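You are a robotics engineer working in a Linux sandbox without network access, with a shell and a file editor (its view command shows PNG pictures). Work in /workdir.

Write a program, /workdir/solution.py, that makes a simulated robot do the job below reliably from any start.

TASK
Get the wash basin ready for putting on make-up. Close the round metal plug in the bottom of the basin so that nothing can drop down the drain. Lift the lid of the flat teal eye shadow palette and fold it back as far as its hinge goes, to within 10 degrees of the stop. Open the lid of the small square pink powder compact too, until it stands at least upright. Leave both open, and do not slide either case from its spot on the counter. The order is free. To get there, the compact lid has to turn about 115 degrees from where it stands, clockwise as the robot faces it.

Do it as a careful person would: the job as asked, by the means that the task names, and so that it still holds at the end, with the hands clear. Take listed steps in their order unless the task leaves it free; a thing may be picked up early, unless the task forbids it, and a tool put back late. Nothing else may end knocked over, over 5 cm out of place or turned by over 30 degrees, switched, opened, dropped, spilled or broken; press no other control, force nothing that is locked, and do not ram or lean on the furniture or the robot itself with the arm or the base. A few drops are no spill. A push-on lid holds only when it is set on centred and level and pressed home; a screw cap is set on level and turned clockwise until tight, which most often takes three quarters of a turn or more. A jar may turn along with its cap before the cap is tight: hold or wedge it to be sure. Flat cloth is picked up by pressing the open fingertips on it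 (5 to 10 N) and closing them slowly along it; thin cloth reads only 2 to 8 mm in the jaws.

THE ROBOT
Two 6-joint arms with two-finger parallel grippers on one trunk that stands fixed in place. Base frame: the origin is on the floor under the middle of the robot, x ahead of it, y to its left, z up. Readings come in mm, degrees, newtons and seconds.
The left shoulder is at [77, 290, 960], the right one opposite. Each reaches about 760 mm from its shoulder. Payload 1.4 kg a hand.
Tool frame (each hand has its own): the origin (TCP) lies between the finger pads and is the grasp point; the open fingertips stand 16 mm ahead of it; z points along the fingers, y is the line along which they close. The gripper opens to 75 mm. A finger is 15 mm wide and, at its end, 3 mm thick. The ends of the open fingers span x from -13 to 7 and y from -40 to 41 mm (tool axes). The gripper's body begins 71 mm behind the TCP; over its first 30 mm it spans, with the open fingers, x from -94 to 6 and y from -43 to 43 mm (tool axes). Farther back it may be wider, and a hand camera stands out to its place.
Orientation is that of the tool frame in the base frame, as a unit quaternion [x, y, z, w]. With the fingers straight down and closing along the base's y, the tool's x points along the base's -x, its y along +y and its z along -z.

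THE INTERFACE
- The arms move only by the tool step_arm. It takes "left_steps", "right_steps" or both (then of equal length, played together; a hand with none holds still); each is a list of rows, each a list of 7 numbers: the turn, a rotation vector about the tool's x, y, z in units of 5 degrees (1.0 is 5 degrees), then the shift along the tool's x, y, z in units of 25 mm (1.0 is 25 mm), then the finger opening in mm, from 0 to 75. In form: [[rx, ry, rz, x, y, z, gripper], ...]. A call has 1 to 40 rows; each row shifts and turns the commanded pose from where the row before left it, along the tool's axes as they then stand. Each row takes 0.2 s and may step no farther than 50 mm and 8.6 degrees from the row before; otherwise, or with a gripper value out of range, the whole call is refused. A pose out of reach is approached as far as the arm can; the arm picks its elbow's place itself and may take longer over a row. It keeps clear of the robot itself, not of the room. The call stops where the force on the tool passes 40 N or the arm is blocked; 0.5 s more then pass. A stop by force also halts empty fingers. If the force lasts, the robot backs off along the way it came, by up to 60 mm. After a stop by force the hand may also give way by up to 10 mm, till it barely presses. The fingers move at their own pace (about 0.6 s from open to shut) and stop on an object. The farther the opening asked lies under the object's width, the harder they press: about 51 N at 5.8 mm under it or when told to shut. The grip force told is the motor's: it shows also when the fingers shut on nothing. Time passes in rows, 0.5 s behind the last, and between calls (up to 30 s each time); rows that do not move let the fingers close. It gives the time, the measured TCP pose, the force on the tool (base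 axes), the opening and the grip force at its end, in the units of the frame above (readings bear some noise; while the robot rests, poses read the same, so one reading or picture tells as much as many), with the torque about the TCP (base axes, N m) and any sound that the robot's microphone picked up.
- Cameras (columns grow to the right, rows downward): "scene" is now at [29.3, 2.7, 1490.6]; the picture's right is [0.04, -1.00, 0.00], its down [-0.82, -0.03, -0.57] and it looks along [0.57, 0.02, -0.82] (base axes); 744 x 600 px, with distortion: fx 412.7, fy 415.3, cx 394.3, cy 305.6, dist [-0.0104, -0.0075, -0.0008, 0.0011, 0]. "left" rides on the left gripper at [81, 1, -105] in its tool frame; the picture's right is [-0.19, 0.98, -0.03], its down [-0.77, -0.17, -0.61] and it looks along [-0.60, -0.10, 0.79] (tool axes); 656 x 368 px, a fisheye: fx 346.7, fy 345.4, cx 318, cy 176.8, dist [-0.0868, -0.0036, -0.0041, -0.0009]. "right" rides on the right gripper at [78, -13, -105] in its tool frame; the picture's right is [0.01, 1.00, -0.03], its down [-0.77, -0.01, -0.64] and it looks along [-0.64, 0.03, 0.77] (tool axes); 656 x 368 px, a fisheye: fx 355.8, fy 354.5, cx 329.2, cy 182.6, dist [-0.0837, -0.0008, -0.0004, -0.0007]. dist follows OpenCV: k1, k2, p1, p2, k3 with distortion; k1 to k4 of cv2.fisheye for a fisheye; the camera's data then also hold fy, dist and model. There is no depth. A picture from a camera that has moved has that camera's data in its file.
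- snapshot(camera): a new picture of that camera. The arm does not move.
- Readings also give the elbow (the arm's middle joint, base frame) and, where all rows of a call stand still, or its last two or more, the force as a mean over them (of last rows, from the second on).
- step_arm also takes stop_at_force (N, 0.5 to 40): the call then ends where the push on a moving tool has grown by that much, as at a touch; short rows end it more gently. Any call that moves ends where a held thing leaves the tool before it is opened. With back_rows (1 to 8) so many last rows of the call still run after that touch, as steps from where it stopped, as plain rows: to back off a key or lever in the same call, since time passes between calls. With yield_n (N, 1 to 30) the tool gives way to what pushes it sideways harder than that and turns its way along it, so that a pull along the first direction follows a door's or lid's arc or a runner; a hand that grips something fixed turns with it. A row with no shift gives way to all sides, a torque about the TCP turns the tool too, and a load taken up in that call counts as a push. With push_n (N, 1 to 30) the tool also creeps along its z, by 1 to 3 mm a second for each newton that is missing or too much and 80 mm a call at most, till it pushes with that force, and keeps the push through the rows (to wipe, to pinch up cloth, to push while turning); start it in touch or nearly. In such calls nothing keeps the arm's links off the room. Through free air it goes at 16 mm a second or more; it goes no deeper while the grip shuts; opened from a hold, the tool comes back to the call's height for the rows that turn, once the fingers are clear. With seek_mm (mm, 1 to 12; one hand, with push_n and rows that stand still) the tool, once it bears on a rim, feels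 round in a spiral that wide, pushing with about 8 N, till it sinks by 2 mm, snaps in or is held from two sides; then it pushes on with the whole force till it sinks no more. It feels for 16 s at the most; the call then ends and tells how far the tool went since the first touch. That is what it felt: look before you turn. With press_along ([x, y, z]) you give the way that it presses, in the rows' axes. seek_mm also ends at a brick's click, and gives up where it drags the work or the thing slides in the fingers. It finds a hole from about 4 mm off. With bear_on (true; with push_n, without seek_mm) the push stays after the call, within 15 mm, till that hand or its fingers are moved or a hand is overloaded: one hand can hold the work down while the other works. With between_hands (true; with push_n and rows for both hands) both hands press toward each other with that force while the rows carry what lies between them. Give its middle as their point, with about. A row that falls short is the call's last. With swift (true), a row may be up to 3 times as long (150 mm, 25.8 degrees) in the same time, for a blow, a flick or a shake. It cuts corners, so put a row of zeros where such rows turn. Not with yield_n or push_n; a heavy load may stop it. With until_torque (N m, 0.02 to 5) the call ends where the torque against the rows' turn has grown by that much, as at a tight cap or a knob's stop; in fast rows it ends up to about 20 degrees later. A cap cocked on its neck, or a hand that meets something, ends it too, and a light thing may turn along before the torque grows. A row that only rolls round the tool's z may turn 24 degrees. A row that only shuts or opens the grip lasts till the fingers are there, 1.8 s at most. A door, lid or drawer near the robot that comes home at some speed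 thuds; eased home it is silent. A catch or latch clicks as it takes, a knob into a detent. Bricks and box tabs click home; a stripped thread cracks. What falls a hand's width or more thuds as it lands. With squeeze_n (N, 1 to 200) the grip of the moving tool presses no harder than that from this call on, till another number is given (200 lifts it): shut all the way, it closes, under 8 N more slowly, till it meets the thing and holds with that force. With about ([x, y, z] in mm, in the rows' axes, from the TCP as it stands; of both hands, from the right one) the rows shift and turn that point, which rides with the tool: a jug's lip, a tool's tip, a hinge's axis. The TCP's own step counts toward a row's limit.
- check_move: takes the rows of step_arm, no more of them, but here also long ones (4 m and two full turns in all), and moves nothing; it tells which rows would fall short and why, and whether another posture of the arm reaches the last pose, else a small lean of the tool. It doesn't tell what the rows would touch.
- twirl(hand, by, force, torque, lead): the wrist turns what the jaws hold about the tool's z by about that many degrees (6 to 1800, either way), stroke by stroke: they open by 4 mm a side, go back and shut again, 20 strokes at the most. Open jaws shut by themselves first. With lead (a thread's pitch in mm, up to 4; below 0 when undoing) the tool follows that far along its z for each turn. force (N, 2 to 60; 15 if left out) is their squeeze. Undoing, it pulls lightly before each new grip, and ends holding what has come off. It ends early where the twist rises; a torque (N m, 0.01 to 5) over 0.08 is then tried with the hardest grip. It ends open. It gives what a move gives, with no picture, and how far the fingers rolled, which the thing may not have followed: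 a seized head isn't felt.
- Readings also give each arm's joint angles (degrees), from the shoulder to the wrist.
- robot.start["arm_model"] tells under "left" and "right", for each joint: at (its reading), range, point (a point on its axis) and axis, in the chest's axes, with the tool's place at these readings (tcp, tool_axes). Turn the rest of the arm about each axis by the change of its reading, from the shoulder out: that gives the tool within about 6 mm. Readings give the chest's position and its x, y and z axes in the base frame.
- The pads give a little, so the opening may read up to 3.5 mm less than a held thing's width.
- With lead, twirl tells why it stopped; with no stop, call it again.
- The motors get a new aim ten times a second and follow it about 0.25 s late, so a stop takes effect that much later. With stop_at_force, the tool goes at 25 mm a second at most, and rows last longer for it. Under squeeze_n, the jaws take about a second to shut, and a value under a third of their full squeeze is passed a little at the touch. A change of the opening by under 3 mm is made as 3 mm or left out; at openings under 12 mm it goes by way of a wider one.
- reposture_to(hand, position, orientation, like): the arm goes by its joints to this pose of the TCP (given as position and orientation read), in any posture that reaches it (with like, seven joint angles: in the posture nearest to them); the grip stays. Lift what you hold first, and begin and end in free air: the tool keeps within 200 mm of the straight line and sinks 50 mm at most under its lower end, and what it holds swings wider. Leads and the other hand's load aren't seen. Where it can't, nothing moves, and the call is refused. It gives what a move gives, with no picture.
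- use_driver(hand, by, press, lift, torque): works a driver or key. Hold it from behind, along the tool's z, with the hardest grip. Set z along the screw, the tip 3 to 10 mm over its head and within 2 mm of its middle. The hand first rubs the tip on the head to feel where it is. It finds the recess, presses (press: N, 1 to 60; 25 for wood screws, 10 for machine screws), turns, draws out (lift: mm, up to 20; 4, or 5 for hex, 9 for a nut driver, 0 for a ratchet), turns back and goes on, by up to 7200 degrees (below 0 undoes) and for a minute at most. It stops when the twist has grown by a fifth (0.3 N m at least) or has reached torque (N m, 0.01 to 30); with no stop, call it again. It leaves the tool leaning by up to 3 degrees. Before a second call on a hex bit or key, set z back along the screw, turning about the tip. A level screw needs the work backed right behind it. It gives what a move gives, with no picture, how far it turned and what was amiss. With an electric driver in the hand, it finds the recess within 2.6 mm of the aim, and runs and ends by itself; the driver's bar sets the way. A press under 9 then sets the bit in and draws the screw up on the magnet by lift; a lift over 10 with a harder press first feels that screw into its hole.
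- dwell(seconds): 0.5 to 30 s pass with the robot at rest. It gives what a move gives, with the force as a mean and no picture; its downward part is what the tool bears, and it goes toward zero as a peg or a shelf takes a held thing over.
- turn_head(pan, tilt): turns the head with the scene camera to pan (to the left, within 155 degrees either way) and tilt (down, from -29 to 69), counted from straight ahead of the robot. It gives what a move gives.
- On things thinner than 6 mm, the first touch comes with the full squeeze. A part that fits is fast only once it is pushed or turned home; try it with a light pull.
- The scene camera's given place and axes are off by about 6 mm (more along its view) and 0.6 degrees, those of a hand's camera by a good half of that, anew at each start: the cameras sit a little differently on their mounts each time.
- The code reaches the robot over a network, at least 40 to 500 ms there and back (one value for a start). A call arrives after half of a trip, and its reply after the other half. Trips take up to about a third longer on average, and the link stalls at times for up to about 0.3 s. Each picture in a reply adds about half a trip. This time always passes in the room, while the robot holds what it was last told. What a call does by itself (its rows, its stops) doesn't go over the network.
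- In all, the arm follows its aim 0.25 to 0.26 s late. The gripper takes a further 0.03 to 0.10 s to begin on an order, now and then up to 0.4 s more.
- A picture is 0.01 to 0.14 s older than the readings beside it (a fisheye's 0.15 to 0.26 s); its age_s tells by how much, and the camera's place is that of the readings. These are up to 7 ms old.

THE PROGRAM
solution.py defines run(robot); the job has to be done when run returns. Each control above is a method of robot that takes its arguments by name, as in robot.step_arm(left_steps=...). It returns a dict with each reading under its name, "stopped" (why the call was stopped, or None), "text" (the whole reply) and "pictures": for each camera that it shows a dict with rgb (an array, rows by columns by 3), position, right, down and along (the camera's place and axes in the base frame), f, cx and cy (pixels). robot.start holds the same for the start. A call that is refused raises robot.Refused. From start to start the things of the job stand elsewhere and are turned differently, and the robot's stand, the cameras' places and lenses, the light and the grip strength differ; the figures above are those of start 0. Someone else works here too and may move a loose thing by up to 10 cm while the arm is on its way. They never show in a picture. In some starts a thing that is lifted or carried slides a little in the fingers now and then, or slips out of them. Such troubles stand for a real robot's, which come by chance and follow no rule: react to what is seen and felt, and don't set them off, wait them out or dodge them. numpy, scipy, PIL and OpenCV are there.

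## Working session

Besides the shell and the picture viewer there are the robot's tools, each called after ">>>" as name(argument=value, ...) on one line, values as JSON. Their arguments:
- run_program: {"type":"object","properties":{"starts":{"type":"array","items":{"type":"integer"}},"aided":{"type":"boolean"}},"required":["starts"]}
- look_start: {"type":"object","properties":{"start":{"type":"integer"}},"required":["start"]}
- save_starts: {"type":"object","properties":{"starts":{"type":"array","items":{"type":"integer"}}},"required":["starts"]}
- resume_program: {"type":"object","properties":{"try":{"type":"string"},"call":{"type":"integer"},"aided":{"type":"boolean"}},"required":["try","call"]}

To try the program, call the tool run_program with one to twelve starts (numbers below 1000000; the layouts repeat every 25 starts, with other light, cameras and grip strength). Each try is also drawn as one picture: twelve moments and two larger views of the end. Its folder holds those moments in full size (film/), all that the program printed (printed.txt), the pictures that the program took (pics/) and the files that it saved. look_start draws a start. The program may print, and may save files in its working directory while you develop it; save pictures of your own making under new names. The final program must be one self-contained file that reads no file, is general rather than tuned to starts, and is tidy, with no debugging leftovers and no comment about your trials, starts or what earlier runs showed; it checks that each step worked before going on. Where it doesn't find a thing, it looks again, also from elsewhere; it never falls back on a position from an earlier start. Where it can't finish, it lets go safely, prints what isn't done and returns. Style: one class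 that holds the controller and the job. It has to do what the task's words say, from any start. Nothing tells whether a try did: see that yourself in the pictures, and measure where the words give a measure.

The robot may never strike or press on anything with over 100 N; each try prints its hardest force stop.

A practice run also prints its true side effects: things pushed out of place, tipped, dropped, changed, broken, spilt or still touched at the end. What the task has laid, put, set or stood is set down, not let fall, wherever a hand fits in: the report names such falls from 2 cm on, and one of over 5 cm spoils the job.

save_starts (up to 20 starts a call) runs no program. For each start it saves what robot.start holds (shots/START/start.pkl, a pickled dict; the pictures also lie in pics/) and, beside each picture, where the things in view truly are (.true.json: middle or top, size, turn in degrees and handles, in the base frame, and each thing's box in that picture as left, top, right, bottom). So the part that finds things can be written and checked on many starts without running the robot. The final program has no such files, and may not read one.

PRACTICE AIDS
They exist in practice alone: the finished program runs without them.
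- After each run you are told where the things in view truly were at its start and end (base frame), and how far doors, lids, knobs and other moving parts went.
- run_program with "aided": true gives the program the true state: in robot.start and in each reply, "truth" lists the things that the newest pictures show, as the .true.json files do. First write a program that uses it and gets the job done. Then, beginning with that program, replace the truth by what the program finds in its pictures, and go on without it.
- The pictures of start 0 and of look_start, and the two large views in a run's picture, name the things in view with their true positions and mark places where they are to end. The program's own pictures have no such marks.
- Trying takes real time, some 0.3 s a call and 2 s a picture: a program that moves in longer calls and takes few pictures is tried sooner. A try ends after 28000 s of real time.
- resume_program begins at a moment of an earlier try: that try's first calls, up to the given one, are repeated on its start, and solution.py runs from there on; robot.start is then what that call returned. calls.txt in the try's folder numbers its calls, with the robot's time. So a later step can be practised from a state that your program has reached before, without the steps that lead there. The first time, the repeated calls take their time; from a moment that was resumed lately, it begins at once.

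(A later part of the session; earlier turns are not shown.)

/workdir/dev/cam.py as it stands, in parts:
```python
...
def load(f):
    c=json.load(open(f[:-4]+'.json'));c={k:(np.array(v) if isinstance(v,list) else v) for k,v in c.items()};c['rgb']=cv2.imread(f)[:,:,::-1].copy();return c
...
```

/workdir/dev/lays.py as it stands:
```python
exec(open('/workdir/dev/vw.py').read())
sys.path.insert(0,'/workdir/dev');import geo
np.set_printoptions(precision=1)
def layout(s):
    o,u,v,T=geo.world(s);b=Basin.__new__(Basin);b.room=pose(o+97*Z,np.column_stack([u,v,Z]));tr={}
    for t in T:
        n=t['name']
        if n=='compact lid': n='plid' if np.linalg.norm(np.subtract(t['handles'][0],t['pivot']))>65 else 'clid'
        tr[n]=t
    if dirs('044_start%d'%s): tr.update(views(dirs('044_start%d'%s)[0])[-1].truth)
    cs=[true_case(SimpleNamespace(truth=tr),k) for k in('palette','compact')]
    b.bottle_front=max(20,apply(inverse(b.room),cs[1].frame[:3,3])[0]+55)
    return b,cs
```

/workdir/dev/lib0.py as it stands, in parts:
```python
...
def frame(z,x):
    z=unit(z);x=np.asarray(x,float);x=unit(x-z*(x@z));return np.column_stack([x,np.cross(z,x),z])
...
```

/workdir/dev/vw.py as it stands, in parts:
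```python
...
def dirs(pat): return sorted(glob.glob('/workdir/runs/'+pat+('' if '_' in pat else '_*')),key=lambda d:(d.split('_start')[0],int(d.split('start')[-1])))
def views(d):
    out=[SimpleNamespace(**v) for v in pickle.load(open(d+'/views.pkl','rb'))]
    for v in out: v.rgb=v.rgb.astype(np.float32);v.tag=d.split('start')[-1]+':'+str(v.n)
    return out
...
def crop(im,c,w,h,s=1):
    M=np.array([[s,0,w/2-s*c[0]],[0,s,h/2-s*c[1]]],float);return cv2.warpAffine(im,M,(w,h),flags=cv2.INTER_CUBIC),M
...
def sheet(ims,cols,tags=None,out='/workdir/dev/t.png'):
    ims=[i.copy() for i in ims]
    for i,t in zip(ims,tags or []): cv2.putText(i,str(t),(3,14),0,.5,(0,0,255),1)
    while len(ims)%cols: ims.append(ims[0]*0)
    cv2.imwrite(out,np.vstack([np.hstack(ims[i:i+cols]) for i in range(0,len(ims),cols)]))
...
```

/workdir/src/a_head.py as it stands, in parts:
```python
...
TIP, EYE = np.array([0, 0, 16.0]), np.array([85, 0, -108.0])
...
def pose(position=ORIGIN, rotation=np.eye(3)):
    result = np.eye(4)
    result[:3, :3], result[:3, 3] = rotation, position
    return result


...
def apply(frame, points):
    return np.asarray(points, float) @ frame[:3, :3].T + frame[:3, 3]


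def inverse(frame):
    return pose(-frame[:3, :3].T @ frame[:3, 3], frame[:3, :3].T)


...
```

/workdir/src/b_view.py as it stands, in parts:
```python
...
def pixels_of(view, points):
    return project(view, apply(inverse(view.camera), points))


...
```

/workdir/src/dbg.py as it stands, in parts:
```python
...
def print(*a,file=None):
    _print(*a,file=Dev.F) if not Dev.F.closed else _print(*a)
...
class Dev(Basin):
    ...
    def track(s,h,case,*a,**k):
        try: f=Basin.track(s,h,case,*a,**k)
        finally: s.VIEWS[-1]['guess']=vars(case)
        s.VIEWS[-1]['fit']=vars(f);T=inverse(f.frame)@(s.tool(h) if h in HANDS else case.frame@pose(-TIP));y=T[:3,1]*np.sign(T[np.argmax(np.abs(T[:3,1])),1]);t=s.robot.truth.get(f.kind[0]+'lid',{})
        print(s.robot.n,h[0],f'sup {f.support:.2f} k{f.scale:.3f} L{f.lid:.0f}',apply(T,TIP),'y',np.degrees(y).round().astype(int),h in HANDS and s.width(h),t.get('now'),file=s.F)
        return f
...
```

```bash
cd /workdir && cat src/dbg.py src/mk dev/tr dev/j8.py dev/j6.py dev/lg2.py dev/fits.py dev/ed.py; dev/tr 071 all | head -150
```

```text
import pickle,time,traceback
np.set_printoptions(precision=1,suppress=True,linewidth=200)
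_print=print
def print(*a,file=None):
    _print(*a,file=Dev.F) if not Dev.F.closed else _print(*a)
class Spy:
    def __init__(s,r): s.r=r;s.start=r.start;s.Refused=r.Refused;s.n=0;s.truth={};s.first={};s.note(r.start)
    def note(s,res):
        for t in res.get('truth',[]) or []:
            n=t['name']
            if n=='compact lid': n='plid' if np.linalg.norm(np.subtract(t['handles'][0],t['pivot']))>65 else 'clid'
            s.truth[n]=dict(t,n=s.n);s.first.setdefault(n,t)
    def __getattr__(s,k):
        def f(**a):
            res=getattr(s.r,k)(**a);s.n+=1;s.note(res)
            for l in res['text'].split('\n'):
                if k!='snapshot' and l.strip() and not l.startswith(('left_','right_','time_s','chest','head','stops so')) and 'allow a turn' not in l: print(s.n,'TEXT',l[:150])
            return res
        return f
class Dev(Basin):
    F=open('track.txt','w');LOG=[];VIEWS=[];MARKS={}
    def follow(s,paths,**k):
        r=Basin.follow(s,paths,**k)
        for h in paths: s.LOG.append(dict(n=s.robot.n,t=s.state['time_s'],h=h,aim=s.aim[h],tool=s.tool(h),q=s.joints(h),lag=s.lag(h),g=s.width(h),stop=r))
        return r
    def look(s,name):
        v=Basin.look(s,name)
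        s.VIEWS.append(dict(v.__dict__,name=name,rgb=v.rgb.astype(np.uint8),n=s.robot.n,truth=dict(s.robot.truth),tools={h:s.tool(h) for h in HANDS},widths={h:s.width(h) for h in HANDS}))
        return v
    def track(s,h,case,*a,**k):
        try: f=Basin.track(s,h,case,*a,**k)
        finally: s.VIEWS[-1]['guess']=vars(case)
        s.VIEWS[-1]['fit']=vars(f);T=inverse(f.frame)@(s.tool(h) if h in HANDS else case.frame@pose(-TIP));y=T[:3,1]*np.sign(T[np.argmax(np.abs(T[:3,1])),1]);t=s.robot.truth.get(f.kind[0]+'lid',{})
        print(s.robot.n,h[0],f'sup {f.support:.2f} k{f.scale:.3f} L{f.lid:.0f}',apply(T,TIP),'y',np.degrees(y).round().astype(int),h in HANDS and s.width(h),t.get('now'),file=s.F)
        return f
    def take(s,case,grip,*a,**k):
        T=getattr(grip,'frame',np.eye(4));print('TAKE',case.kind,getattr(grip,'hand',0),apply(T,TIP),T[:3,2]*100,'score',np.round(grip.score))
        return Basin.take(s,case,grip,*a,**k)
    def set_down(s,h,home,stance):
        s.mark('down%d'%s.robot.n,args=(h,home,stance));k=s.held[h].kind
        Basin.set_down(s,h,home,stance);print('DOWN',k,round(stance))
    def where(s,k):
        t=s.robot.truth.get(k[0]+'lid');t0=s.robot.first.get(k[0]+'lid')
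        if not t: return ''
        c=[np.add(x['pivot'],np.cross(Z,x['axis'])*CASE_SIZE[k][1]/2) for x in (t0,t)]
        return 'true %.0f off %s yaw %.0f'%(t['now'],(c[1]-c[0]).round(),np.degrees(np.arctan2(np.cross(t0['axis'],t['axis'])[2],np.dot(t0['axis'],t['axis']))))
    def from_above(s,case):
        f=Basin.from_above(s,case);e=inverse(case.frame)@f.frame
        print('SEEN',f.kind,'lid %.0f'%f.lid,(f.frame-case.frame)[:2,3].round(),twist(e)[2].round(),s.where(f.kind));return f
    def stroke(s,case,goal,end):
        h=s.homes.get(case.kind,case).frame
        print('STROKE',end,'at',(case.frame-h)[:2,3].round(),twist(inverse(h)@case.frame)[2].round(),'to',twist(inverse(h)@goal)[2].round(),s.where(case.kind));Basin.stroke(s,case,goal,end)
    def spread(s,case):
        s.mark('spread%d'%s.robot.n,args=(case,));print('SPREAD');Basin.spread(s,case)
    def open_in_hands(s,setting):
        s.mark('up%d'%s.robot.n,args=(setting,));print('SETTING',setting.place,setting.lid,round(setting.score));return Basin.open_in_hands(s,setting)
    def survey(s):
        Basin.survey(s)
        if 'tip-out tray' in s.robot.truth: e=inverse(s.true_room())@s.room;print('ROOM',e[:3,3],twist(e)[2].round(1))
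        s.mark('plug')
    def press_down(s,h,target,force):
        r=Basin.press_down(s,h,target,force);print('PRESS',h,force,'aim',apply(target,TIP),'level %.0f'%r);return r
    def open_case(s,kind):
        s.mark(kind);return Basin.open_case(s,kind)
    def mark(s,tag,**extra):
        print('MARK',tag,s.robot.n,s.state['time_s'])
        s.MARKS[tag]=(s.state['time_s'],pickle.dumps(dict({k:v for k,v in s.__dict__.items() if k not in('robot','state','seen')},**extra)))
    def true_room(s):
        T=s.robot.truth;o=np.array(T['basin stopper']['centre'],float);v=np.array(T['tip-out tray']['axis'],float);v=unit(v*np.sign(v[1]))
        return pose(o+97*Z,np.column_stack([np.cross(v,Z),v,Z]))
    def tell(s,*names):
        print('     true',*[' '.join(f'{k} {t[k]}' for k in('centre','now','yaw','tilt') if k in t)+' |' for t in(s.robot.truth.get(n,{}) for n in names)])
def run(robot):
    b=Dev(Spy(robot))
    if 'RESUME' in globals(): b.__dict__.update(pickle.loads(RESUME))
    try: job(b)
    except Exception: print(''.join(l for l in traceback.format_exc().splitlines(True)[-9:] if '^^' not in l))
    pickle.dump(dict(log=b.LOG,marks=b.MARKS),open('log.pkl','wb'));pickle.dump(b.VIEWS,open('views.pkl','wb'));b.F.close();print(' '*3000)
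_drop=cap_drop
def cap_drop(*a):
    r=_drop(*a);print('DROP',r);return r
#!/bin/sh
# mk job [run mark]
cd /workdir; cat src/[a-z]_*.py src/dbg.py dev/$1.py > solution.py
[ -n "$2" ] && python - $2 $3 <<'P'
import sys,glob,pickle
d=glob.glob('/workdir/runs/%s*'%sys.argv[1])[0]
t,s=pickle.load(open(d+'/log.pkl','rb'))['marks'][sys.argv[2]]
open('/workdir/solution.py','a').write('\nRESUME=%r\nFROM=%r\n'%(s,sys.argv[2]))
print(d,'call',[l.split()[0] for l in open(d+'/calls.txt') if l.split()[0].isdigit() and abs(float(l.split()[1])-t)<.06])
P
exit 0
#!/bin/sh
# tr RUN [all]: the dev log of each start of a run
cd /workdir; for D in $(ls -d runs/$1*); do echo "== $D $(tail -1 $D/calls.txt)"; if [ -n "$2" ]; then cat $D/track.txt; else grep -v ' sup \|^MARK\|^TAKE' $D/track.txt; fi | cut -c1-200; done
def job(b):
    b.survey()
    b.attempt("closing the plug", b.close_plug)
    b.attempt("palette", b.open_case, "palette")
def job(b):
    b.work()
exec(open('/workdir/dev/vw.py').read())
d=dirs(sys.argv[1])[-1];L=pickle.load(open(d+'/log.pkl','rb'))
for e in L['log']:
    if int(sys.argv[2])<=e['n']<=int(sys.argv[3]): print(e['n'],e['h'][0],e['tool'][:3,3],'q',e['q'].round(),'lag',e['lag'],e['g'],(e['stop'] or '')[:30])
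# fits.py RUN [n ...] : overlays of the tracked fits
exec(open('/workdir/dev/vw.py').read())
d=dirs(sys.argv[1])[-1];V=[v for v in views(d) if (str(v.n) in sys.argv[2:] if sys.argv[2:] else hasattr(v,'guess'))];ims=[]
for v in V:
    im=bgr(v)
    if hasattr(v,'guess'): dots(im,outline(v,SimpleNamespace(**getattr(v,'fit',v.guess)))[1][::2],(0,0,255) if hasattr(v,'fit') else (0,255,255))
    ims.append(cv2.resize(im,(520,292),interpolation=cv2.INTER_AREA) if v.fisheye else crop(im,np.array(im.shape[1::-1])/2-[0,60],520,292,.9)[0])
sheet(ims,min(3,len(ims)),[v.tag for v in V])
def sub(p,*prs):
    p='/workdir/'+p;s=open(p).read()
    for a,b in zip(prs[::2],prs[1::2]):
        assert a in s,(p,a);s=s.replace(a,b)
    open(p,'w').write(s)
def cut(p,a,b,new):
    p='/workdir/'+p;s=open(p).read();i=s.index(a);j=s.index(b,i+1) if b else len(s);open(p,'w').write(s[:i]+new+s[j:])
== runs/071_start18 281 496.3 s step_arm
ROOM [-3.5 -8.6 -7. ] 0.0
MARK plug 17 8.3
PRESS left 7 aim [552.3 -17.7 693.7] level 696
DROP 16.5
MARK palette 37 50.5
40 l sup 0.97 k1.066 L0 [-71.  56.  68.] y [ -3  41 -40] 74.9 -0.0
STROKE 1.0 at [0. 0.] 0.0 to -10.0 true -0 off [0. 0. 0.] yaw 0
44 l sup 0.88 k1.066 L0 [-76.1 -81.8  84.7] y [ 3 29 49] 74.9 -0.0
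47 l sup 0.72 k1.066 L0 [-41.9 -49.3  73.8] y [ 6 31 48] 0.0 -0.0
49 l sup 0.84 k1.066 L0 [  9.5 -32.9  47. ] y [ 6 32 47] 0.0 -0.0
53 l sup 0.70 k1.066 L0 [ 47.7 -13.6  28.9] y [ 6 33 46] 0.0 -0.0
57 l sup 0.87 k1.066 L0 [ 53.3 -14.1  37.1] y [ 6 32 47] 0.0 -0.0
STROKE -1.0 at [-0.  0.] -0.0 to -18.0 true -0 off [0. 1. 0.] yaw 0
65 l sup 0.98 k1.063 L0 [ 88.  -85.8  71.8] y [ 1 31 48] 74.9 -0.0
67 l sup 0.89 k1.063 L0 [ 55.  -50.7  61.1] y [ 3 34 46] 0.0 -0.0
69 l sup 0.92 k1.063 L0 [ -8.3 -30.3  49.8] y [ 4 35 45] 0.0 -0.0
73 l sup 0.89 k1.063 L0 [-51.  -15.   38.1] y [ 3 35 45] 0.0 -0.0
STROKE 1.0 at [3. 0.] -3.0 to -21.0 true -0 off [2. 1. 0.] yaw -2
81 l sup 0.87 k1.068 L0 [-69.6 -78.9  78.1] y [ 2 30 49] 74.6 -0.0
84 l sup 0.67 k1.068 L0 [-40.1 -47.4  65.1] y [ 5 31 48] 0.0 -0.0
87 l sup 0.78 k1.068 L0 [  8.8 -32.5  45.8] y [ 5 32 47] 0.0 -0.0
91 l sup 0.69 k1.068 L0 [ 49.  -12.6  26. ] y [ 5 34 46] 0.0 -0.0
95 l sup 0.81 k1.068 L0 [ 52.1 -19.2  33.7] y [ 5 33 47] 0.0 -0.0
STROKE -1.0 at [2. 0.] -3.0 to -21.0 true -0 off [2. 0. 0.] yaw -3
103 l sup 0.96 k1.067 L0 [ 90.8 -78.3  72.3] y [-1 32 48] 74.9 -0.0
106 l sup 0.93 k1.067 L0 [ 56.5 -46.5  62.5] y [ 2 34 46] 0.0 -0.0
109 l sup 0.90 k1.067 L0 [ -8.4 -27.5  46.5] y [ 2 35 45] 0.0 -0.0
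113 l sup 0.84 k1.067 L0 [-48.9 -15.6  36.7] y [ 1 35 45] 0.0 -0.0
STROKE 1.0 at [ 6. -0.] -5.0 to -23.0 true -0 off [5. 0. 0.] yaw -5
121 l sup 0.90 k1.063 L0 [-62.3 -83.8  78.9] y [ 1 30 49] 74.6 -0.0
124 l sup 0.67 k1.063 L0 [-42.2 -49.6  68.2] y [ 4 32 48] 0.0 -0.0
127 l sup 0.81 k1.063 L0 [ 12.5 -33.4  43.9] y [ 4 33 47] 0.0 -0.0
131 l sup 0.65 k1.063 L0 [58.1 -9.1 31.6] y [ 3 34 46] 0.0 -0.0
134 l sup 0.84 k1.063 L0 [ 47.  -19.6  40.1] y [ 3 31 48] 0.0 -0.0
STROKE -1.0 at [3. 1.] -9.0 to -27.0 true -0 off [1. 0. 0.] yaw -9
142 l sup 0.98 k1.063 L0 [ 98.5 -69.3  76.9] y [-4 31 48] 74.6 -0.0
145 l sup 0.91 k1.063 L0 [ 63.2 -42.8  67. ] y [-2 35 46] 0.0 -0.0
147 l sup 0.80 k1.063 L0 [ -5.8 -22.2  48. ] y [-2 35 45] 0.0 -0.0
151 l sup 0.83 k1.063 L0 [-43.7 -18.5  37.3] y [-3 35 45] 0.0 -0.0
155 l sup 0.82 k1.063 L0 [-49.3 -16.6  36. ] y [-2 35 45] 0.0 -0.0
158 TEXT left hand out of reach, approached as far as the arm can: row 11 (row 11: the arm is stretched; short by 8.0 mm and 0.0 degrees)
STROKE 1.0 at [14. -1.] -17.0 to -35.0 true -0 off [12. -0.  0.] yaw -17
163 l sup 0.99 k1.061 L0 [ 91.5 -69.9  73.7] y [-6 34 46] 74.6 -0.0
165 l sup 0.60 k1.061 L0 [ 82.9 -37.8  66.7] y [-5 37 43] 0.0 -0.0
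167 l sup 0.58 k1.061 L0 [ 62.7 -29.8  49.1] y [-3 37 43] 0.0 -0.0
171 l sup 0.47 k1.061 L0 [ 50.8 -13.9  28.5] y [-3 38 43] 0.0 -0.0
175 l sup 0.48 k1.061 L0 [ 50.2 -16.   30.9] y [-4 39 42] 0.0 -0.0
STROKE -1.0 at [12. -1.] -18.0 to -36.0 true -0 off [11.  0.  0.] yaw -18
183 l sup 0.97 k1.063 L0 [112.5 -55.8  83.4] y [-10  31  47] 74.9 -0.0
186 l sup 0.93 k1.063 L0 [ 65.7 -25.9  63.4] y [-7 34 45] 0.0 -0.0
189 l sup 0.83 k1.063 L0 [ -2.1 -21.1  41.9] y [-8 35 45] 0.0 -0.0
193 l sup 0.82 k1.063 L0 [-48.2 -14.7  34.6] y [-7 34 46] 0.0 -0.0
197 l sup 0.82 k1.063 L0 [-48.  -18.   33.7] y [-7 34 45] 0.0 -0.0
200 TEXT left hand out of reach, approached as far as the arm can: row 11 (row 11: the arm is stretched; short by 8.0 mm and 0.0 degrees)
STROKE 1.0 at [15. -1.] -21.0 to -39.0 true -0 off [13. -1.  0.] yaw -21
205 l sup 0.99 k1.059 L0 [-18.8 -83.5  81.3] y [ 0 25 51] 74.9 -0.0
208 l sup 0.74 k1.059 L0 [ -7.1 -55.7  68.6] y [ 2 31 48] 0.0 -0.0
211 l sup 0.88 k1.059 L0 [ 26.7 -36.1  42.8] y [ 2 31 48] 0.0 -0.0
215 l sup 0.89 k1.059 L0 [ 47.  -13.9  25.1] y [ 2 33 47] 0.0 -0.0
219 l sup 0.93 k1.059 L0 [ 52.1 -15.5  45.7] y [ 2 31 48] 0.0 -0.0
TAKE palette left [22.   0.   6.8] [-27.6   0.  -96.1] score 19.0
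227 l sup 0.89 k0.950 L0 [100.9 -21.9 177.5] y [-2 56 14] 74.6 -0.0
230 l sup 0.76 k0.950 L0 [55.4 -8.  77.7] y [ 0 56 11] 74.6 -0.0
233 l sup 0.78 k0.950 L0 [34.3 -2.  54.6] y [ 0 56 11] 74.6 -0.0
236 l sup 0.78 k0.950 L0 [25.4 -2.  36.6] y [ 0 56 10] 74.6 -0.0
240 l sup 0.72 k0.950 L0 [22.9  1.4 22.2] y [ 0 56 11] 74.6 -0.0
244 l sup 0.73 k0.950 L0 [23.7  2.3 17.3] y [ 0 56 12] 74.6 -0.0
246 l sup 0.72 k0.950 L0 [21.1  1.9  4.3] y [-1 57  1] 74.9 -0.0
250 l sup 0.72 k0.950 L0 [21.5  1.9  6.3] y [ 0 57  0] 74.6 -0.0
Trying again: palette, as the left hand has missed the palette.
MARK palette 255 469.4
Trying again: palette, as the palette is nowhere to be seen.
MARK palette 268 482.8
Not done: palette, as the palette is nowhere to be seen.
== runs/071_start23 240 458.6 s step_arm
ROOM [ 8.9 10.8 -6. ] -0.4
MARK plug 17 8.6
PRESS left 7 aim [700.2  39.2 693.5] level 697
DROP 14.5
MARK palette 35 50.3
38 l sup 0.78 k1.080 L0 [-66.5  -1.   80.6] y [  1  56 -14] 74.8 -0.0
STROKE 1.0 at [0. 0.] 0.0 to 10.0 true -0 off [0. 0. 0.] yaw 0
42 l sup 0.59 k1.080 L0 [59.1 56.  76.3] y [ 37 -29  33] 74.8 -0.0
44 l sup 0.56 k1.080 L0 [63.3 48.  63. ] y [ 36 -32  31] 0.0 -0.0
46 l sup 0.60 k1.080 L0 [53.6 26.9 50.7] y [ 36 -32  31] 0.0 -0.0
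50 l sup 0.56 k1.080 L0 [48.5 14.7 36.9] y [ 36 -30  32] 0.0 -0.0
54 l sup 0.57 k1.080 L0 [51.1 16.9 34.4] y [ 36 -31  33] 0.0 -0.0
STROKE -1.0 at [-1. -1.] 2.0 to 20.0 true -0 off [-1.  1.  0.] yaw 1
62 l sup 0.73 k1.080 L0 [-44.4  25.1  81.9] y [ 15  47 -29] 75.0 -0.0
65 l sup 0.64 k1.080 L0 [-40.1  30.2  74.5] y [ 15  48 -28] 0.0 -0.0
68 l sup 0.62 k1.080 L0 [-44.2  24.2  49.2] y [ 15  48 -27] 0.0 -0.0
72 l sup 0.62 k1.080 L0 [-51.8  17.9  37.2] y [ 15  48 -27] 0.0 -0.0
STROKE 1.0 at [-0. -3.] 4.0 to 22.0 true -0 off [ 1. -2.  0.] yaw 4
80 l sup 0.62 k1.080 L0 [51.1 43.3 81. ] y [ 35 -35  30] 75.0 -0.0
83 l sup 0.58 k1.080 L0 [59.1 40.6 70.9] y [-34  37 -29] 0.0 -0.0
85 l sup 0.49 k1.080 L0 [49.2 27.8 49.6] y [-34  36 -29] 0.0 -0.0
89 l sup 0.51 k1.080 L0 [52.9 16.7 37.5] y [-34  36 -28] 0.0 -0.0
STROKE -1.0 at [-3. -5.] 7.0 to 25.0 true -0 off [-2. -5.  0.] yaw 7
97 l sup 0.72 k1.080 L0 [-42.8  25.2  79. ] y [ 20  44 -30] 74.8 -0.0
99 l sup 0.67 k1.080 L0 [-38.7  29.5  74.9] y [ 20  47 -27] 0.0 -0.0
101 l sup 0.62 k1.080 L0 [-43.6  21.3  51. ] y [ 20  46 -27] 0.0 -0.0
105 l sup 0.62 k1.080 L0 [-52.9  15.2  40.5] y [ 20  46 -28] 0.0 -0.0
107 l sup 0.62 k1.080 L0 [-52.4  15.7  37.7] y [ 20  46 -28] 0.0 -0.0
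STROKE 1.0 at [  2. -11.] 13.0 to 31.0 true -0 off [  3. -10.   0.] yaw 12
115 l sup 0.69 k1.080 L0 [43.6 29.8 88. ] y [-29  44 -22] 74.9 -0.0
118 l sup 0.62 k1.080 L0 [54.2 32.5 71.5] y [-26  46 -22] 0.0 -0.0
121 l sup 0.62 k1.080 L0 [52.2 24.6 56.4] y [-27  46 -21] 0.0 -0.0
125 l sup 0.55 k1.080 L0 [53.3 16.8 34.4] y [-27  46 -21] 0.0 -0.0
128 l sup 0.57 k1.080 L0 [52.8 16.  38.3] y [-27  46 -21] 0.0 -0.0
STROKE -1.0 at [  1. -11.] 13.0 to 31.0 true -0 off [  2. -10.   0.] yaw 12
136 l sup 0.61 k1.080 L0 [-71.4  33.8  74.7] y [ 25  43 -29] 75.0 -0.0
138 l sup 0.62 k1.080 L0 [-57.9  39.   66.1] y [ 24  44 -27] 0.0 -0.0
140 l sup 0.65 k1.080 L0 [-55.4  27.5  51.8] y [ 25  43 -28] 0.0 -0.0
144 l sup 0.64 k1.080 L0 [-53.3  15.2  40. ] y [ 25  43 -28] 0.0 -0.0
146 l sup 0.62 k1.080 L0 [-52.3  16.9  37.2] y [ 25  44 -28] 0.0 -0.0
STROKE 1.0 at [  4. -14.] 15.0 to 33.0 true -0 off [  4. -13.   0.] yaw 14
154 l sup 0.79 k1.080 L0 [45.8 33.9 85.2] y [-13  47 -29] 75.0 -0.0
157 l sup 0.62 k1.080 L0 [55.5 34.1 70.7] y [-11  49 -27] 0.0 -0.0
160 l sup 0.63 k1.080 L0 [51.2 23.5 53.4] y [-11  48 -29] 0.0 -0.0
164 l sup 0.53 k1.080 L0 [52.2 15.3 39.4] y [-11  49 -28] 0.0 -0.0
STROKE -1.0 at [ -1. -12.] 16.0 to 34.0 true -0 off [  0. -10.   0.] yaw 14
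172 l sup 0.61 k1.080 L0 [-70.9  36.   73.3] y [ 26  42 -29] 75.0 -0.0
174 l sup 0.65 k1.080 L0 [-56.5  36.9  69.5] y [ 27  43 -27] 0.0 -0.0
176 l sup 0.66 k1.080 L0 [-55.5  29.2  48.1] y [ 27  42 -27] 0.0 -0.0
178 l sup 0.66 k1.080 L0 [-52.9  15.8  38.5] y [ 27  42 -28] 0.0 -0.0
STROKE 1.0 at [  4. -15.] 18.0 to 36.0 true -0 off [  4. -13.   0.] yaw 16
186 l sup 0.84 k1.080 L0 [46.3 27.5 85.5] y [-11  51 -25] 75.0 -0.0
188 l sup 0.59 k1.080 L0 [57.1 34.4 71.3] y [ -8  51 -25] 0.0 -0.0
191 l sup 0.54 k1.080 L0 [56.3 24.  55.2] y [ -8  52 -22] 0.0 -0.0
195 l sup 0.43 k1.080 L0 [53.  15.3 36.9] y [ -9  52 -22] 0.0 -0.0
STROKE -1.0 at [  3. -13.] 18.0 to 36.0 true -0 off [  4. -11.   0.] yaw 16
203 l sup 0.87 k1.080 L0 [ 40.3 -13.7 111.3] y [ 29  37 -33] 74.9 -0.0
205 l sup 0.80 k1.080 L0 [29.2 -2.9 93.6] y [ 31  37 -31] 0.0 -0.0
207 l sup 0.85 k1.080 L0 [-19.5  11.8  60.9] y [ 31  36 -32] 0.0 -0.0
209 l sup 0.81 k1.080 L0 [-49.3  14.7  36.8] y [ 31  36 -32] 0.0 -0.0
TAKE palette left [22.   0.3  9.4] [-64.3  -5.3 -76.4] score 11.0
Trying again: palette, as the left camera has lost the palette.
MARK palette 220 402.7
223 l sup 0.92 k0.937 L0 [ 24.1  95.7 143.9] y [ 27  43 -26] 74.9 -0.0
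TAKE palette left [22.   0.3  9.5] [-64.3  -5.3 -76.4] score 11.0
Trying again: palette, as the left camera has lost the palette.
MARK palette 230 430.3
233 l sup 0.92 k0.934 L0 [ 26.8  95.5 143.4] y [ 27  43 -27] 74.9 -0.0
TAKE palette left [22.   0.3  9.4] [-64.3  -5.3 -76.4] score 11.0
Not done: palette, as the left camera has lost the palette.
```

```bash
cd /workdir && ls runs/071_start23 runs/071_start23/film; python dev/lg2.py 071_start23 50 62; python dev/lg2.py 071_start23 205 220; python dev/fits.py 071_start23 54 72 107 195 209 223
```

```text
runs/071_start23:
calls.txt
film
film.png
log.pkl
pics
printed.txt
solution.py
track.txt
views.pkl

runs/071_start23/film:
00_0s.png
01_29s.png
02_58s.png
03_80s.png
04_114s.png
05_152s.png
06_198s.png
07_261s.png
08_328s.png
09_379s.png
10_414s.png
11_459s.png
51 l [607.6 328.8 850.6] q [  5.  47.  77.  23. 111. -32.] lag [-0.4  0.2  0.   0.6  0.  -0.7] 0.0 
52 l [605.5 329.8 848.6] q [  5.  47.  77.  22. 111. -32.] lag [-0.4  0.2 -0.6  1.   0.2 -0.4] 0.0 
53 l [604.8 329.9 848.2] q [  5.  47.  77.  23. 111. -32.] lag [-0.4  0.2 -1.   1.2  0.3 -0.4] 0.0 
55 l [605.7 331.4 839.3] q [  5.  48.  77.  22. 112. -32.] lag [-0.4  0.2  0.6 -0.5 -0.3 -0.4] 0.0 
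56 l [603.3 326.3 837.9] q [  6.  47.  80.  19. 111. -31.] lag [ 0.3  0.8  1.6  3.9 -2.8  0.8] 0.0 
57 l [600.5 327.3 861.8] q [  6.  45.  77.  24. 112. -31.] lag [-0.  -0.8 -1.   1.  -0.5 -0.1] 0.0 
58 l [569.5 329.7 927.8] q [  6.  33.  82.  31. 112. -31.] lag [-0.  -0.8  0.   0.9 -0.4  0. ] 0.0 
59 l [ 352.6  178.9 1357.9] q [ 13. -32.  97.  10.  72.  -1.] lag [-1.1  0.  -0.1 -0.2 -1.6  0.7] 0.0 
61 l [623.5 245.2 898.8] q [-1. 43. 72. 35. 81. 89.] lag [-0.5  0.7 -0.4  0.4  0.2  0.5] 75.0 
206 l [637.9 252.9 878.1] q [ 13.  47.  72.  28. 104. -85.] lag [ 0.2 -0.6  0.6 -0.6  0.   0.4] 0.0 
208 l [652.5 225.5 855.3] q [ 15.  54.  65.  29. 104. -83.] lag [ 0.3 -0.5  0.4 -0.1 -0.1  0.7] 0.0 
210 l [654.3 223.  841.4] q [ 15.  56.  65.  27. 104. -82.] lag [ 0.2 -0.3  0.9 -0.1 -0.6  0.5] 0.0 
211 l [657.9 243.7 824.4] q [ 13.  58.  63.  29. 102. -84.] lag [-0.3  0.5  0.3  0.8  0.8 -0. ] 0.0 
212 l [657.6 244.1 846.5] q [ 13.  58.  58.  35. 102. -84.] lag [ 0.  -1.8  0.9 -0.3 -0.2  0.1] 0.0 
213 l [644.2 261.5 914. ] q [ 11.  50.  58.  43. 102. -85.] lag [-0.2 -1.6  0.7 -0.3 -0.5 -0.3] 0.0 
214 l [ 355.7  179.3 1359.4] q [ 12. -31.  96.  10.  71.  -1.] lag [-0.4 -0.7  0.7 -0.3 -0.8  0.7] 0.0 
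216 l [588.1 218.3 887.5] q [  2.  43.  71.  42.  56. -68.] lag [-0.   0.3  0.3 -0.2 -0.4 -0.1] 74.9 
218 l [588.1 218.4 887.4] q [  2.  43.  71.  42.  56. -69.] lag [-0.   0.2  0.4 -0.4 -0.4 -0.1] 74.9 
219 l [ 353.3  178.4 1358.1] q [ 12. -32.  97.  11.  70.  -1.] lag [-0.5 -0.4  0.4 -0.5 -0.2  0.9] 74.9 
220 r [ 352.  -180.  1355.4] q [ 12. -32.  97.  11.  70.   0.] lag [ 0.2  0.1 -0.1 -0.7  0.3 -0.2] 75.0 
```

View /workdir/dev/t.png

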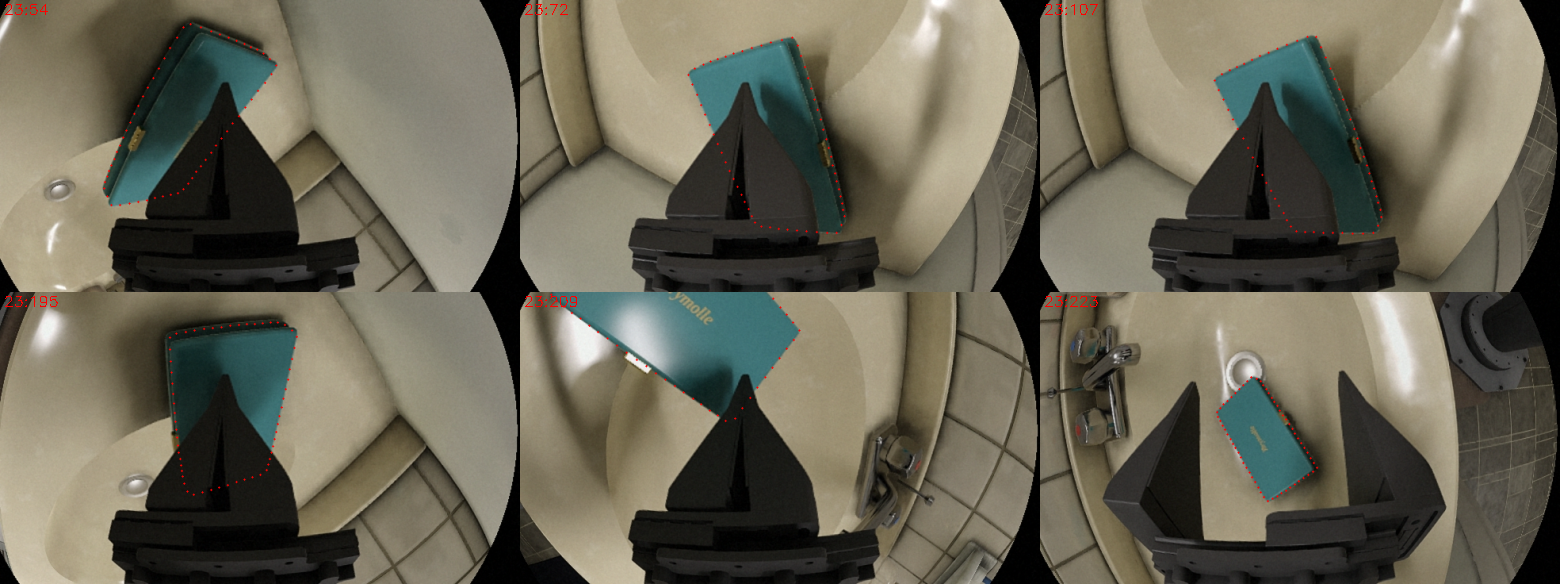

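```bash
cd /workdir && cat dev/o12.py; echo ------; cat dev/vw.py; echo -----; cat dev/l2.py; echo; cat dev/o9.py
```

```text
exec(open('/workdir/dev/lays.py').read())
def touch(b,p):
    best=(-99,)
    yaw=np.arctan2(*(p-shoulder('left'))[1::-1])
    for lean,az,roll in product(range(20,76,5),(-30,-15,0,15,30),range(-120,121,15)):
        R=spin(2,yaw+np.radians(az))@spin(1,np.radians(180-lean))@spin(2,np.radians(roll))
        q=joints_for('left',pose(p-R@TIP,R));s=b.slack(q)
        if s>3:
            g=b.clearance('left',q);best=max(best,(min(s,25)-2*max(0,14-s)-max(0,35-g)-5*max(0,19-g)-.1*lean,lean,roll,s,g))
    return '%4.0f'%best[0]+('(%d %d s%.0f g%.0f)'%best[1:] if best[1:] else '')
for s,A in ((3,(0,-25,-50)),(5,(0,35,70,-35,-70)),(18,(0,-35,-70,35,70)),(24,(0,30,55))):
    b,(c,_)=layout(s);b.held={}
    for a in A:
        f=c.frame@turn(Z,a);o='';n=-np.sign(f[:2,1]@(f[:2,3]-shoulder('left')[:2]))
        for x in (-50,50,-30,30):
            p=apply(f,[x,20*n,19]);o+=' | %.0f '%np.hypot(*(p-shoulder('left'))[:2])+touch(b,p)
        print(s,a,'wall %.0f'%(apply(inverse(b.room)@f,np.array(list(product((-65,65),(-35,35),[0])))*c.scale)[:,1].max()),o,flush=True)
------
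import glob,pickle,sys
exec(''.join(open(f).read() for f in sorted(glob.glob('/workdir/src/[a-z]_*.py'))))
np.set_printoptions(precision=1,suppress=True,linewidth=200)
def dirs(pat): return sorted(glob.glob('/workdir/runs/'+pat+('' if '_' in pat else '_*')),key=lambda d:(d.split('_start')[0],int(d.split('start')[-1])))
def views(d):
    out=[SimpleNamespace(**v) for v in pickle.load(open(d+'/views.pkl','rb'))]
    for v in out: v.rgb=v.rgb.astype(np.float32);v.tag=d.split('start')[-1]+':'+str(v.n)
    return out
def pix(v,P): return project(v,apply(inverse(v.camera),P))
def bgr(v): return np.ascontiguousarray(v.rgb[...,::-1].astype(np.uint8))
def crop(im,c,w,h,s=1):
    M=np.array([[s,0,w/2-s*c[0]],[0,s,h/2-s*c[1]]],float);return cv2.warpAffine(im,M,(w,h),flags=cv2.INTER_CUBIC),M
def dots(im,uv,col=(0,0,255),M=None,r=1):
    for p in np.reshape(uv,(-1,2)):
        if M is not None: p=M@np.r_[p,1]
        if np.abs(p).max()<5000: cv2.circle(im,(int(round(p[0])),int(round(p[1]))),r,col,-1)
def sheet(ims,cols,tags=None,out='/workdir/dev/t.png'):
    ims=[i.copy() for i in ims]
    for i,t in zip(ims,tags or []): cv2.putText(i,str(t),(3,14),0,.5,(0,0,255),1)
    while len(ims)%cols: ims.append(ims[0]*0)
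    cv2.imwrite(out,np.vstack([np.hstack(ims[i:i+cols]) for i in range(0,len(ims),cols)]))
def true_case(v,kind):
    t=v.truth[kind[0]+'lid'];c=np.array(t['centre'],float);a=unit(np.array(t['axis'])*[1,1,0])
    s=v.truth.get('powder compact' if kind=='compact' else 'eye shadow palette',{}).get('size')
    k=s[0]/CASE_SIZE[kind][0] if s else 1
    return SimpleNamespace(kind=kind,scale=k,lid=0,frame=pose(c-15.4*k*Z,axes(Z,a)))
def show_fit(v,c,w=390,h=300,s=1.5):
    P=outline(v,c)[1];im,M=crop(bgr(v),(P.min(0)+P.max(0))/2,w,h,s);dots(im,P[::2],M=M,r=1);return im
-----
exec(open('/workdir/dev/lays.py').read())
for s in range(25):
    b,(c,_)=layout(s);p=c.frame[:3,3];r=inverse(b.room)@c.frame;o=''
    for h in HANDS:
        d=p-shoulder(h);o+=' | %s d%4.0f tab%5.0f'%(h[0],np.hypot(*d[:2]),(np.degrees(np.arctan2(c.frame[1,1],c.frame[0,1])-np.arctan2(d[1],d[0]))+180)%360-180)
    print('%2d'%s,p.round(),'room',r[:2,3].round(),'tab%5.0f'%np.degrees(np.arctan2(r[1,1],r[0,1])),'sh',apply(inverse(b.room),shoulder('left'))[:2].round(),o)

exec(open('/workdir/dev/lays.py').read())
def sc(b,f,G,h):
    try: return b.best_grip(f,G,[h])
    except RuntimeError: return SimpleNamespace(score=np.nan,cost=0,place=(0,0,0),lid=0)
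for s in range(25):
    b,(_,c)=layout(s);b.held={};o=''
    for h in HANDS:
        g=sc(b,c.frame,b.setting_grips(c),h)
        o+=' | %s lift %4.0f set %4.0f %3d'%(h[0],sc(b,c.frame,b.lifting_grips(c),h).score,g.score,g.lid)
    print('%2d'%s,o,flush=True)
```

```bash
cd /workdir && cat dev/lays.py; python dev/l2.py; cat > dev/l3.py <<'E'
exec(open('/workdir/dev/lays.py').read())
ims=[]
S=[int(a) for a in sys.argv[1:]]
for s in S:
    im=cv2.imread(glob.glob('/workdir/shots/%d/pics/*scene.png'%s)[0]);st=pickle.load(open('/workdir/shots/%d/start.pkl'%s,'rb'))['pictures']['scene']
    b,(c,_)=layout(s)
    v=SimpleNamespace(camera=pose(st['position'],np.column_stack([st['right'],st['down'],st['along']])),matrix=np.array([[st['f'],0,st['cx']],[0,st['fy'],st['cy']],[0,0,1]]),dist=np.array(st['dist']),fisheye=False)
    ims.append(crop(im,pixels_of(v,c.frame[:3,3]),500,400,2.5)[0])
sheet(ims,3,S)
E
python dev/l3.py 3 5 11 18 23 24
```

```text
exec(open('/workdir/dev/vw.py').read())
sys.path.insert(0,'/workdir/dev');import geo
np.set_printoptions(precision=1)
def layout(s):
    o,u,v,T=geo.world(s);b=Basin.__new__(Basin);b.room=pose(o+97*Z,np.column_stack([u,v,Z]));tr={}
    for t in T:
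        n=t['name']
        if n=='compact lid': n='plid' if np.linalg.norm(np.subtract(t['handles'][0],t['pivot']))>65 else 'clid'
        tr[n]=t
    if dirs('044_start%d'%s): tr.update(views(dirs('044_start%d'%s)[0])[-1].truth)
    cs=[true_case(SimpleNamespace(truth=tr),k) for k in('palette','compact')]
    b.bottle_front=max(20,apply(inverse(b.room),cs[1].frame[:3,3])[0]+55)
    return b,cs
 0 [731. 101. 799.] room [-82. 251.] tab  168 sh [-658. -141.]  | l d 700 tab  134 | r d 782 tab   86
 1 [343. 608. 799.] room [-188.  251.] tab   38 sh [-456.  -71.]  | l d 418 tab  -13 | r d 951 tab  -38
 2 [591. 437. 809.] room [-79. 253.] tab  137 sh [-623.  169.]  | l d 548 tab  129 | r d 908 tab   89
 3 [635. 243. 794.] room [-70. 273.] tab -169 sh [-648.  301.]  | l d 578 tab -166 | r d 791 tab  145
 4 [631. 307. 808.] room [-166.  263.] tab   99 sh [-595. -113.]  | l d 571 tab   58 | r d 833 tab   12
 5 [751. 192. 800.] room [-58. 265.] tab -145 sh [-636. -126.]  | l d 699 tab -179 | r d 848 tab  136
 6 [513. 607. 802.] room [-32. 264.] tab   86 sh [-470.  -66.]  | l d 547 tab   49 | r d1014 tab   20
 7 [650. 217. 790.] room [-160.  245.] tab  151 sh [-597. -163.]  | l d 596 tab  108 | r d 784 tab   59
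 8 [683. 240. 805.] room [-82. 245.] tab  -26 sh [-605. -101.]  | l d 626 tab  -59 | r d 824 tab -105
 9 [729. 208. 799.] room [-167.  273.] tab   -4 sh [-660. -184.]  | l d 675 tab  -47 | r d 840 tab  -92
10 [701. 201. 805.] room [-142.  248.] tab  152 sh [-657. -152.]  | l d 649 tab  114 | r d 814 tab   68
11 [454. 684. 804.] room [-27. 277.] tab   68 sh [-440.  -87.]  | l d 550 tab   27 | r d1060 tab    3
12 [675. 276. 799.] room [-140.  249.] tab  -24 sh [-634. -119.]  | l d 615 tab  -61 | r d 843 tab -106
13 [680. 248. 802.] room [-150.  263.] tab   90 sh [-615. -154.]  | l d 622 tab   49 | r d 827 tab    2
14 [743. 237. 809.] room [-73. 274.] tab  116 sh [-615. -151.]  | l d 686 tab   78 | r d 869 tab   34
15 [730. 193. 799.] room [-160.  272.] tab  104 sh [-689. -152.]  | l d 678 tab   66 | r d 832 tab   20
16 [758. 151. 808.] room [-22. 277.] tab   97 sh [-617. -114.]  | l d 714 tab   64 | r d 831 tab   19
17 [364. 652. 801.] room [-117.  265.] tab  150 sh [-432.  -78.]  | l d 465 tab  103 | r d 999 tab   80
18 [758. 135. 809.] room [ 25. 258.] tab   45 sh [-570. -140.]  | l d 717 tab   11 | r d 822 tab  -34
19 [673. 304. 794.] room [-186.  269.] tab  100 sh [-612. -176.]  | l d 613 tab   54 | r d 861 tab    9
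20 [651. 222. 792.] room [-157.  268.] tab  130 sh [-611. -117.]  | l d 596 tab   90 | r d 789 tab   41
21 [491. 619. 798.] room [-90. 256.] tab   38 sh [-489. -106.]  | l d 536 tab   -5 | r d1015 tab  -33
22 [483. 661. 797.] room [-31. 280.] tab  101 sh [-440.  -98.]  | l d 556 tab   58 | r d1050 tab   32
23 [638. 289. 807.] room [-82. 242.] tab -158 sh [-661.  207.]  | l d 578 tab -161 | r d 825 tab  152
24 [766. 190. 805.] room [-28. 262.] tab   55 sh [-648.  -97.]  | l d 715 tab   25 | r d 859 tab  -19
```

View /workdir/dev/t.png

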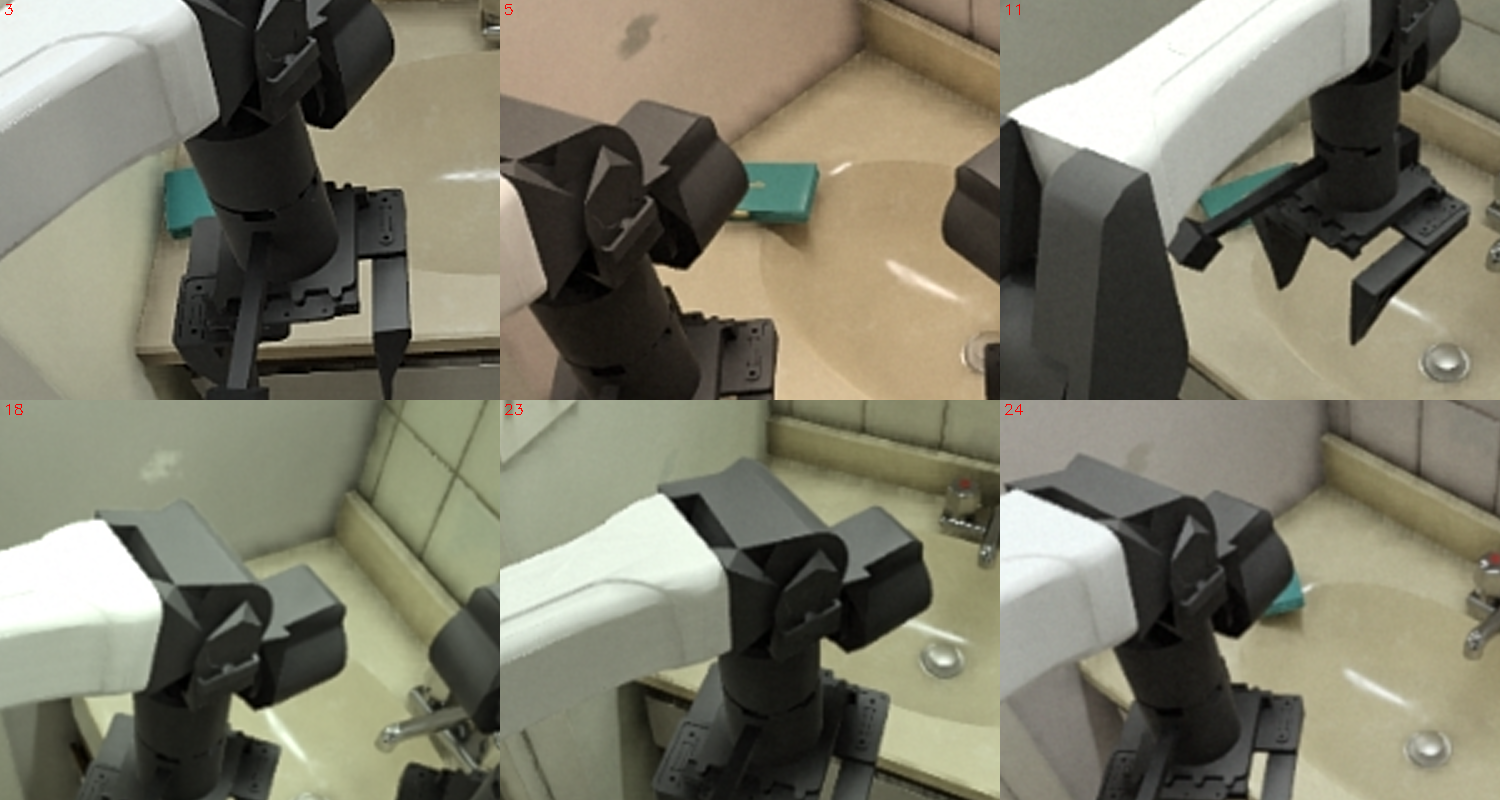

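```bash
cd /workdir && cat > dev/a4.py <<'E'
exec(open('/workdir/dev/vw.py').read())
for d in dirs(sys.argv[1]):
    L=pickle.load(open(d+'/log.pkl','rb'))['log'];lines=open(d+'/track.txt').read().split('\n');V={v.n:v for v in views(d)}
    ns=[int(lines[i-1].split()[0]) if 'sup' in lines[i-1] else int(lines[i-2].split()[0]) for i,l in enumerate(lines) if l.startswith('STROKE')][1:]
    E={e['n']:e for e in L}
    for n in ns:
        f=inverse(V[n].fit['frame'])
        print(n,*[str(apply(f@E[n+k]['tool'],TIP))+' aim '+str(apply(f@E[n+k]['aim'],TIP)) for k in (1,2)],E[n+2]['lag'])
E
python dev/a4.py 071
```

```text
57 [ 53.4 -13.6  22.9] aim [ 51.9 -18.3  14.2] [ 48.8 -22.2  18.7] aim [ 41.9 -44.5 -26.6] [-0.2  1.1  1.5  5.7 -0.6  0.9]
73 [-50.  -12.7  24.8] aim [-51.8 -17.1  16.3] [-52.    2.4  26.7] aim [-55.2 -11.2 -10.2] [-0.3  1.5  1.2  2.6 -0.4 -0.5]
95 [ 53.7 -13.4  30.7] aim [ 53.7 -15.3  28.1] [ 46.8 -29.6  19.4] aim [ 38.8 -54.3 -26.6] [-0.3  0.5  3.2  4.6 -0.5  0.8]
113 [-52.  -15.4  25.4] aim [-53.4 -17.2  21. ] [-51.2   0.5  27.2] aim [-53.5 -13.8 -10.6] [-0.3  1.   2.4  1.7 -0.4 -0.4]
134 [ 50.5 -13.9  27.8] aim [ 52.3 -16.2  23.5] [ 42.9 -32.2  19.8] aim [ 39.2 -57.1 -27.3] [0.  1.  2.4 5.  0.1 1.2]
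155 [-50.3 -12.9  26.9] aim [-50.1 -17.5  19.5] [-51.4   1.5  30.6] aim [-49.  -14.4 -11.9] [-0.   0.8  3.6  1.4 -0.2 -0.1]
175 [ 49.8 -11.4  24.4] aim [ 50.2 -12.7  26.6] [ 45.2 -41.2  21.2] aim [ 48.5 -69.2 -23.2] [-0.   1.3  1.6  5.4  0.6 -0.7]
197 [-50.9 -14.3  29.6] aim [-50.8 -16.4  21.5] [-47.8  -9.   26.6] aim [-39.4 -21.2 -13.5] [ 0.3  3.7 -3.1  5.  -0.4 -0.1]
54 [52.6 15.4 25.6] aim [56.6 16.2 20.7] [48.1 18.9 24.2] aim [47.7 44.8 -3. ] [ 0.3  0.8  1.6  3.9 -2.8  0.8]
72 [-53.9  13.   24.7] aim [-49.6  15.6  18.7] [-56.3   1.5  16.8] aim [-45.4   2.4   2.7] [-0.7  1.3 -0.3  0.7  1.1 -0.3]
89 [52.  13.  26.2] aim [56.5 16.2 17. ] [45.6 21.9 24.7] aim [48.1 49.9 -1.4] [ 0.2  0.7  2.   3.7 -2.7  1.5]
107 [-53.1  14.   22.8] aim [-48.2  17.1  15.6] [-54.4  -0.8  15.3] aim [-39.4  -2.7   2.1] [-1.   0.9  0.4  0.4  1.3 -0.4]
128 [52.3 15.2 25.8] aim [57.9 16.1 17.9] [49.9 18.6 24.9] aim [61.5 46.2  1.3] [ 0.1  0.6  2.5  3.5 -1.5  1.3]
146 [-53.1  14.9  22.6] aim [-47.4  16.9  15.9] [-43.7  -5.4  17.1] aim [-30.   -4.1   0.4] [-0.7  0.9  0.8  0.5  1.2 -0.5]
164 [51.9 13.1 25. ] aim [56.3 17.9 13.6] [54.3 20.5 24.2] aim [68.3 45.8 -1.1] [-0.1  0.6  2.5  3.3 -1.6  0.8]
178 [-52.7  15.7  22.6] aim [-47.1  16.6  17.7] [-47.2  -2.   15.9] aim [-30.4  -6.8   0.7] [-1.   0.6  1.4 -0.6  1.8 -0.2]
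195 [53.1 12.5 28. ] aim [57.  17.2 17.6] [52.6 15.6 27. ] aim [69.1 44.   0.7] [-0.   0.7  2.7  3.9 -2.   0.7]
```

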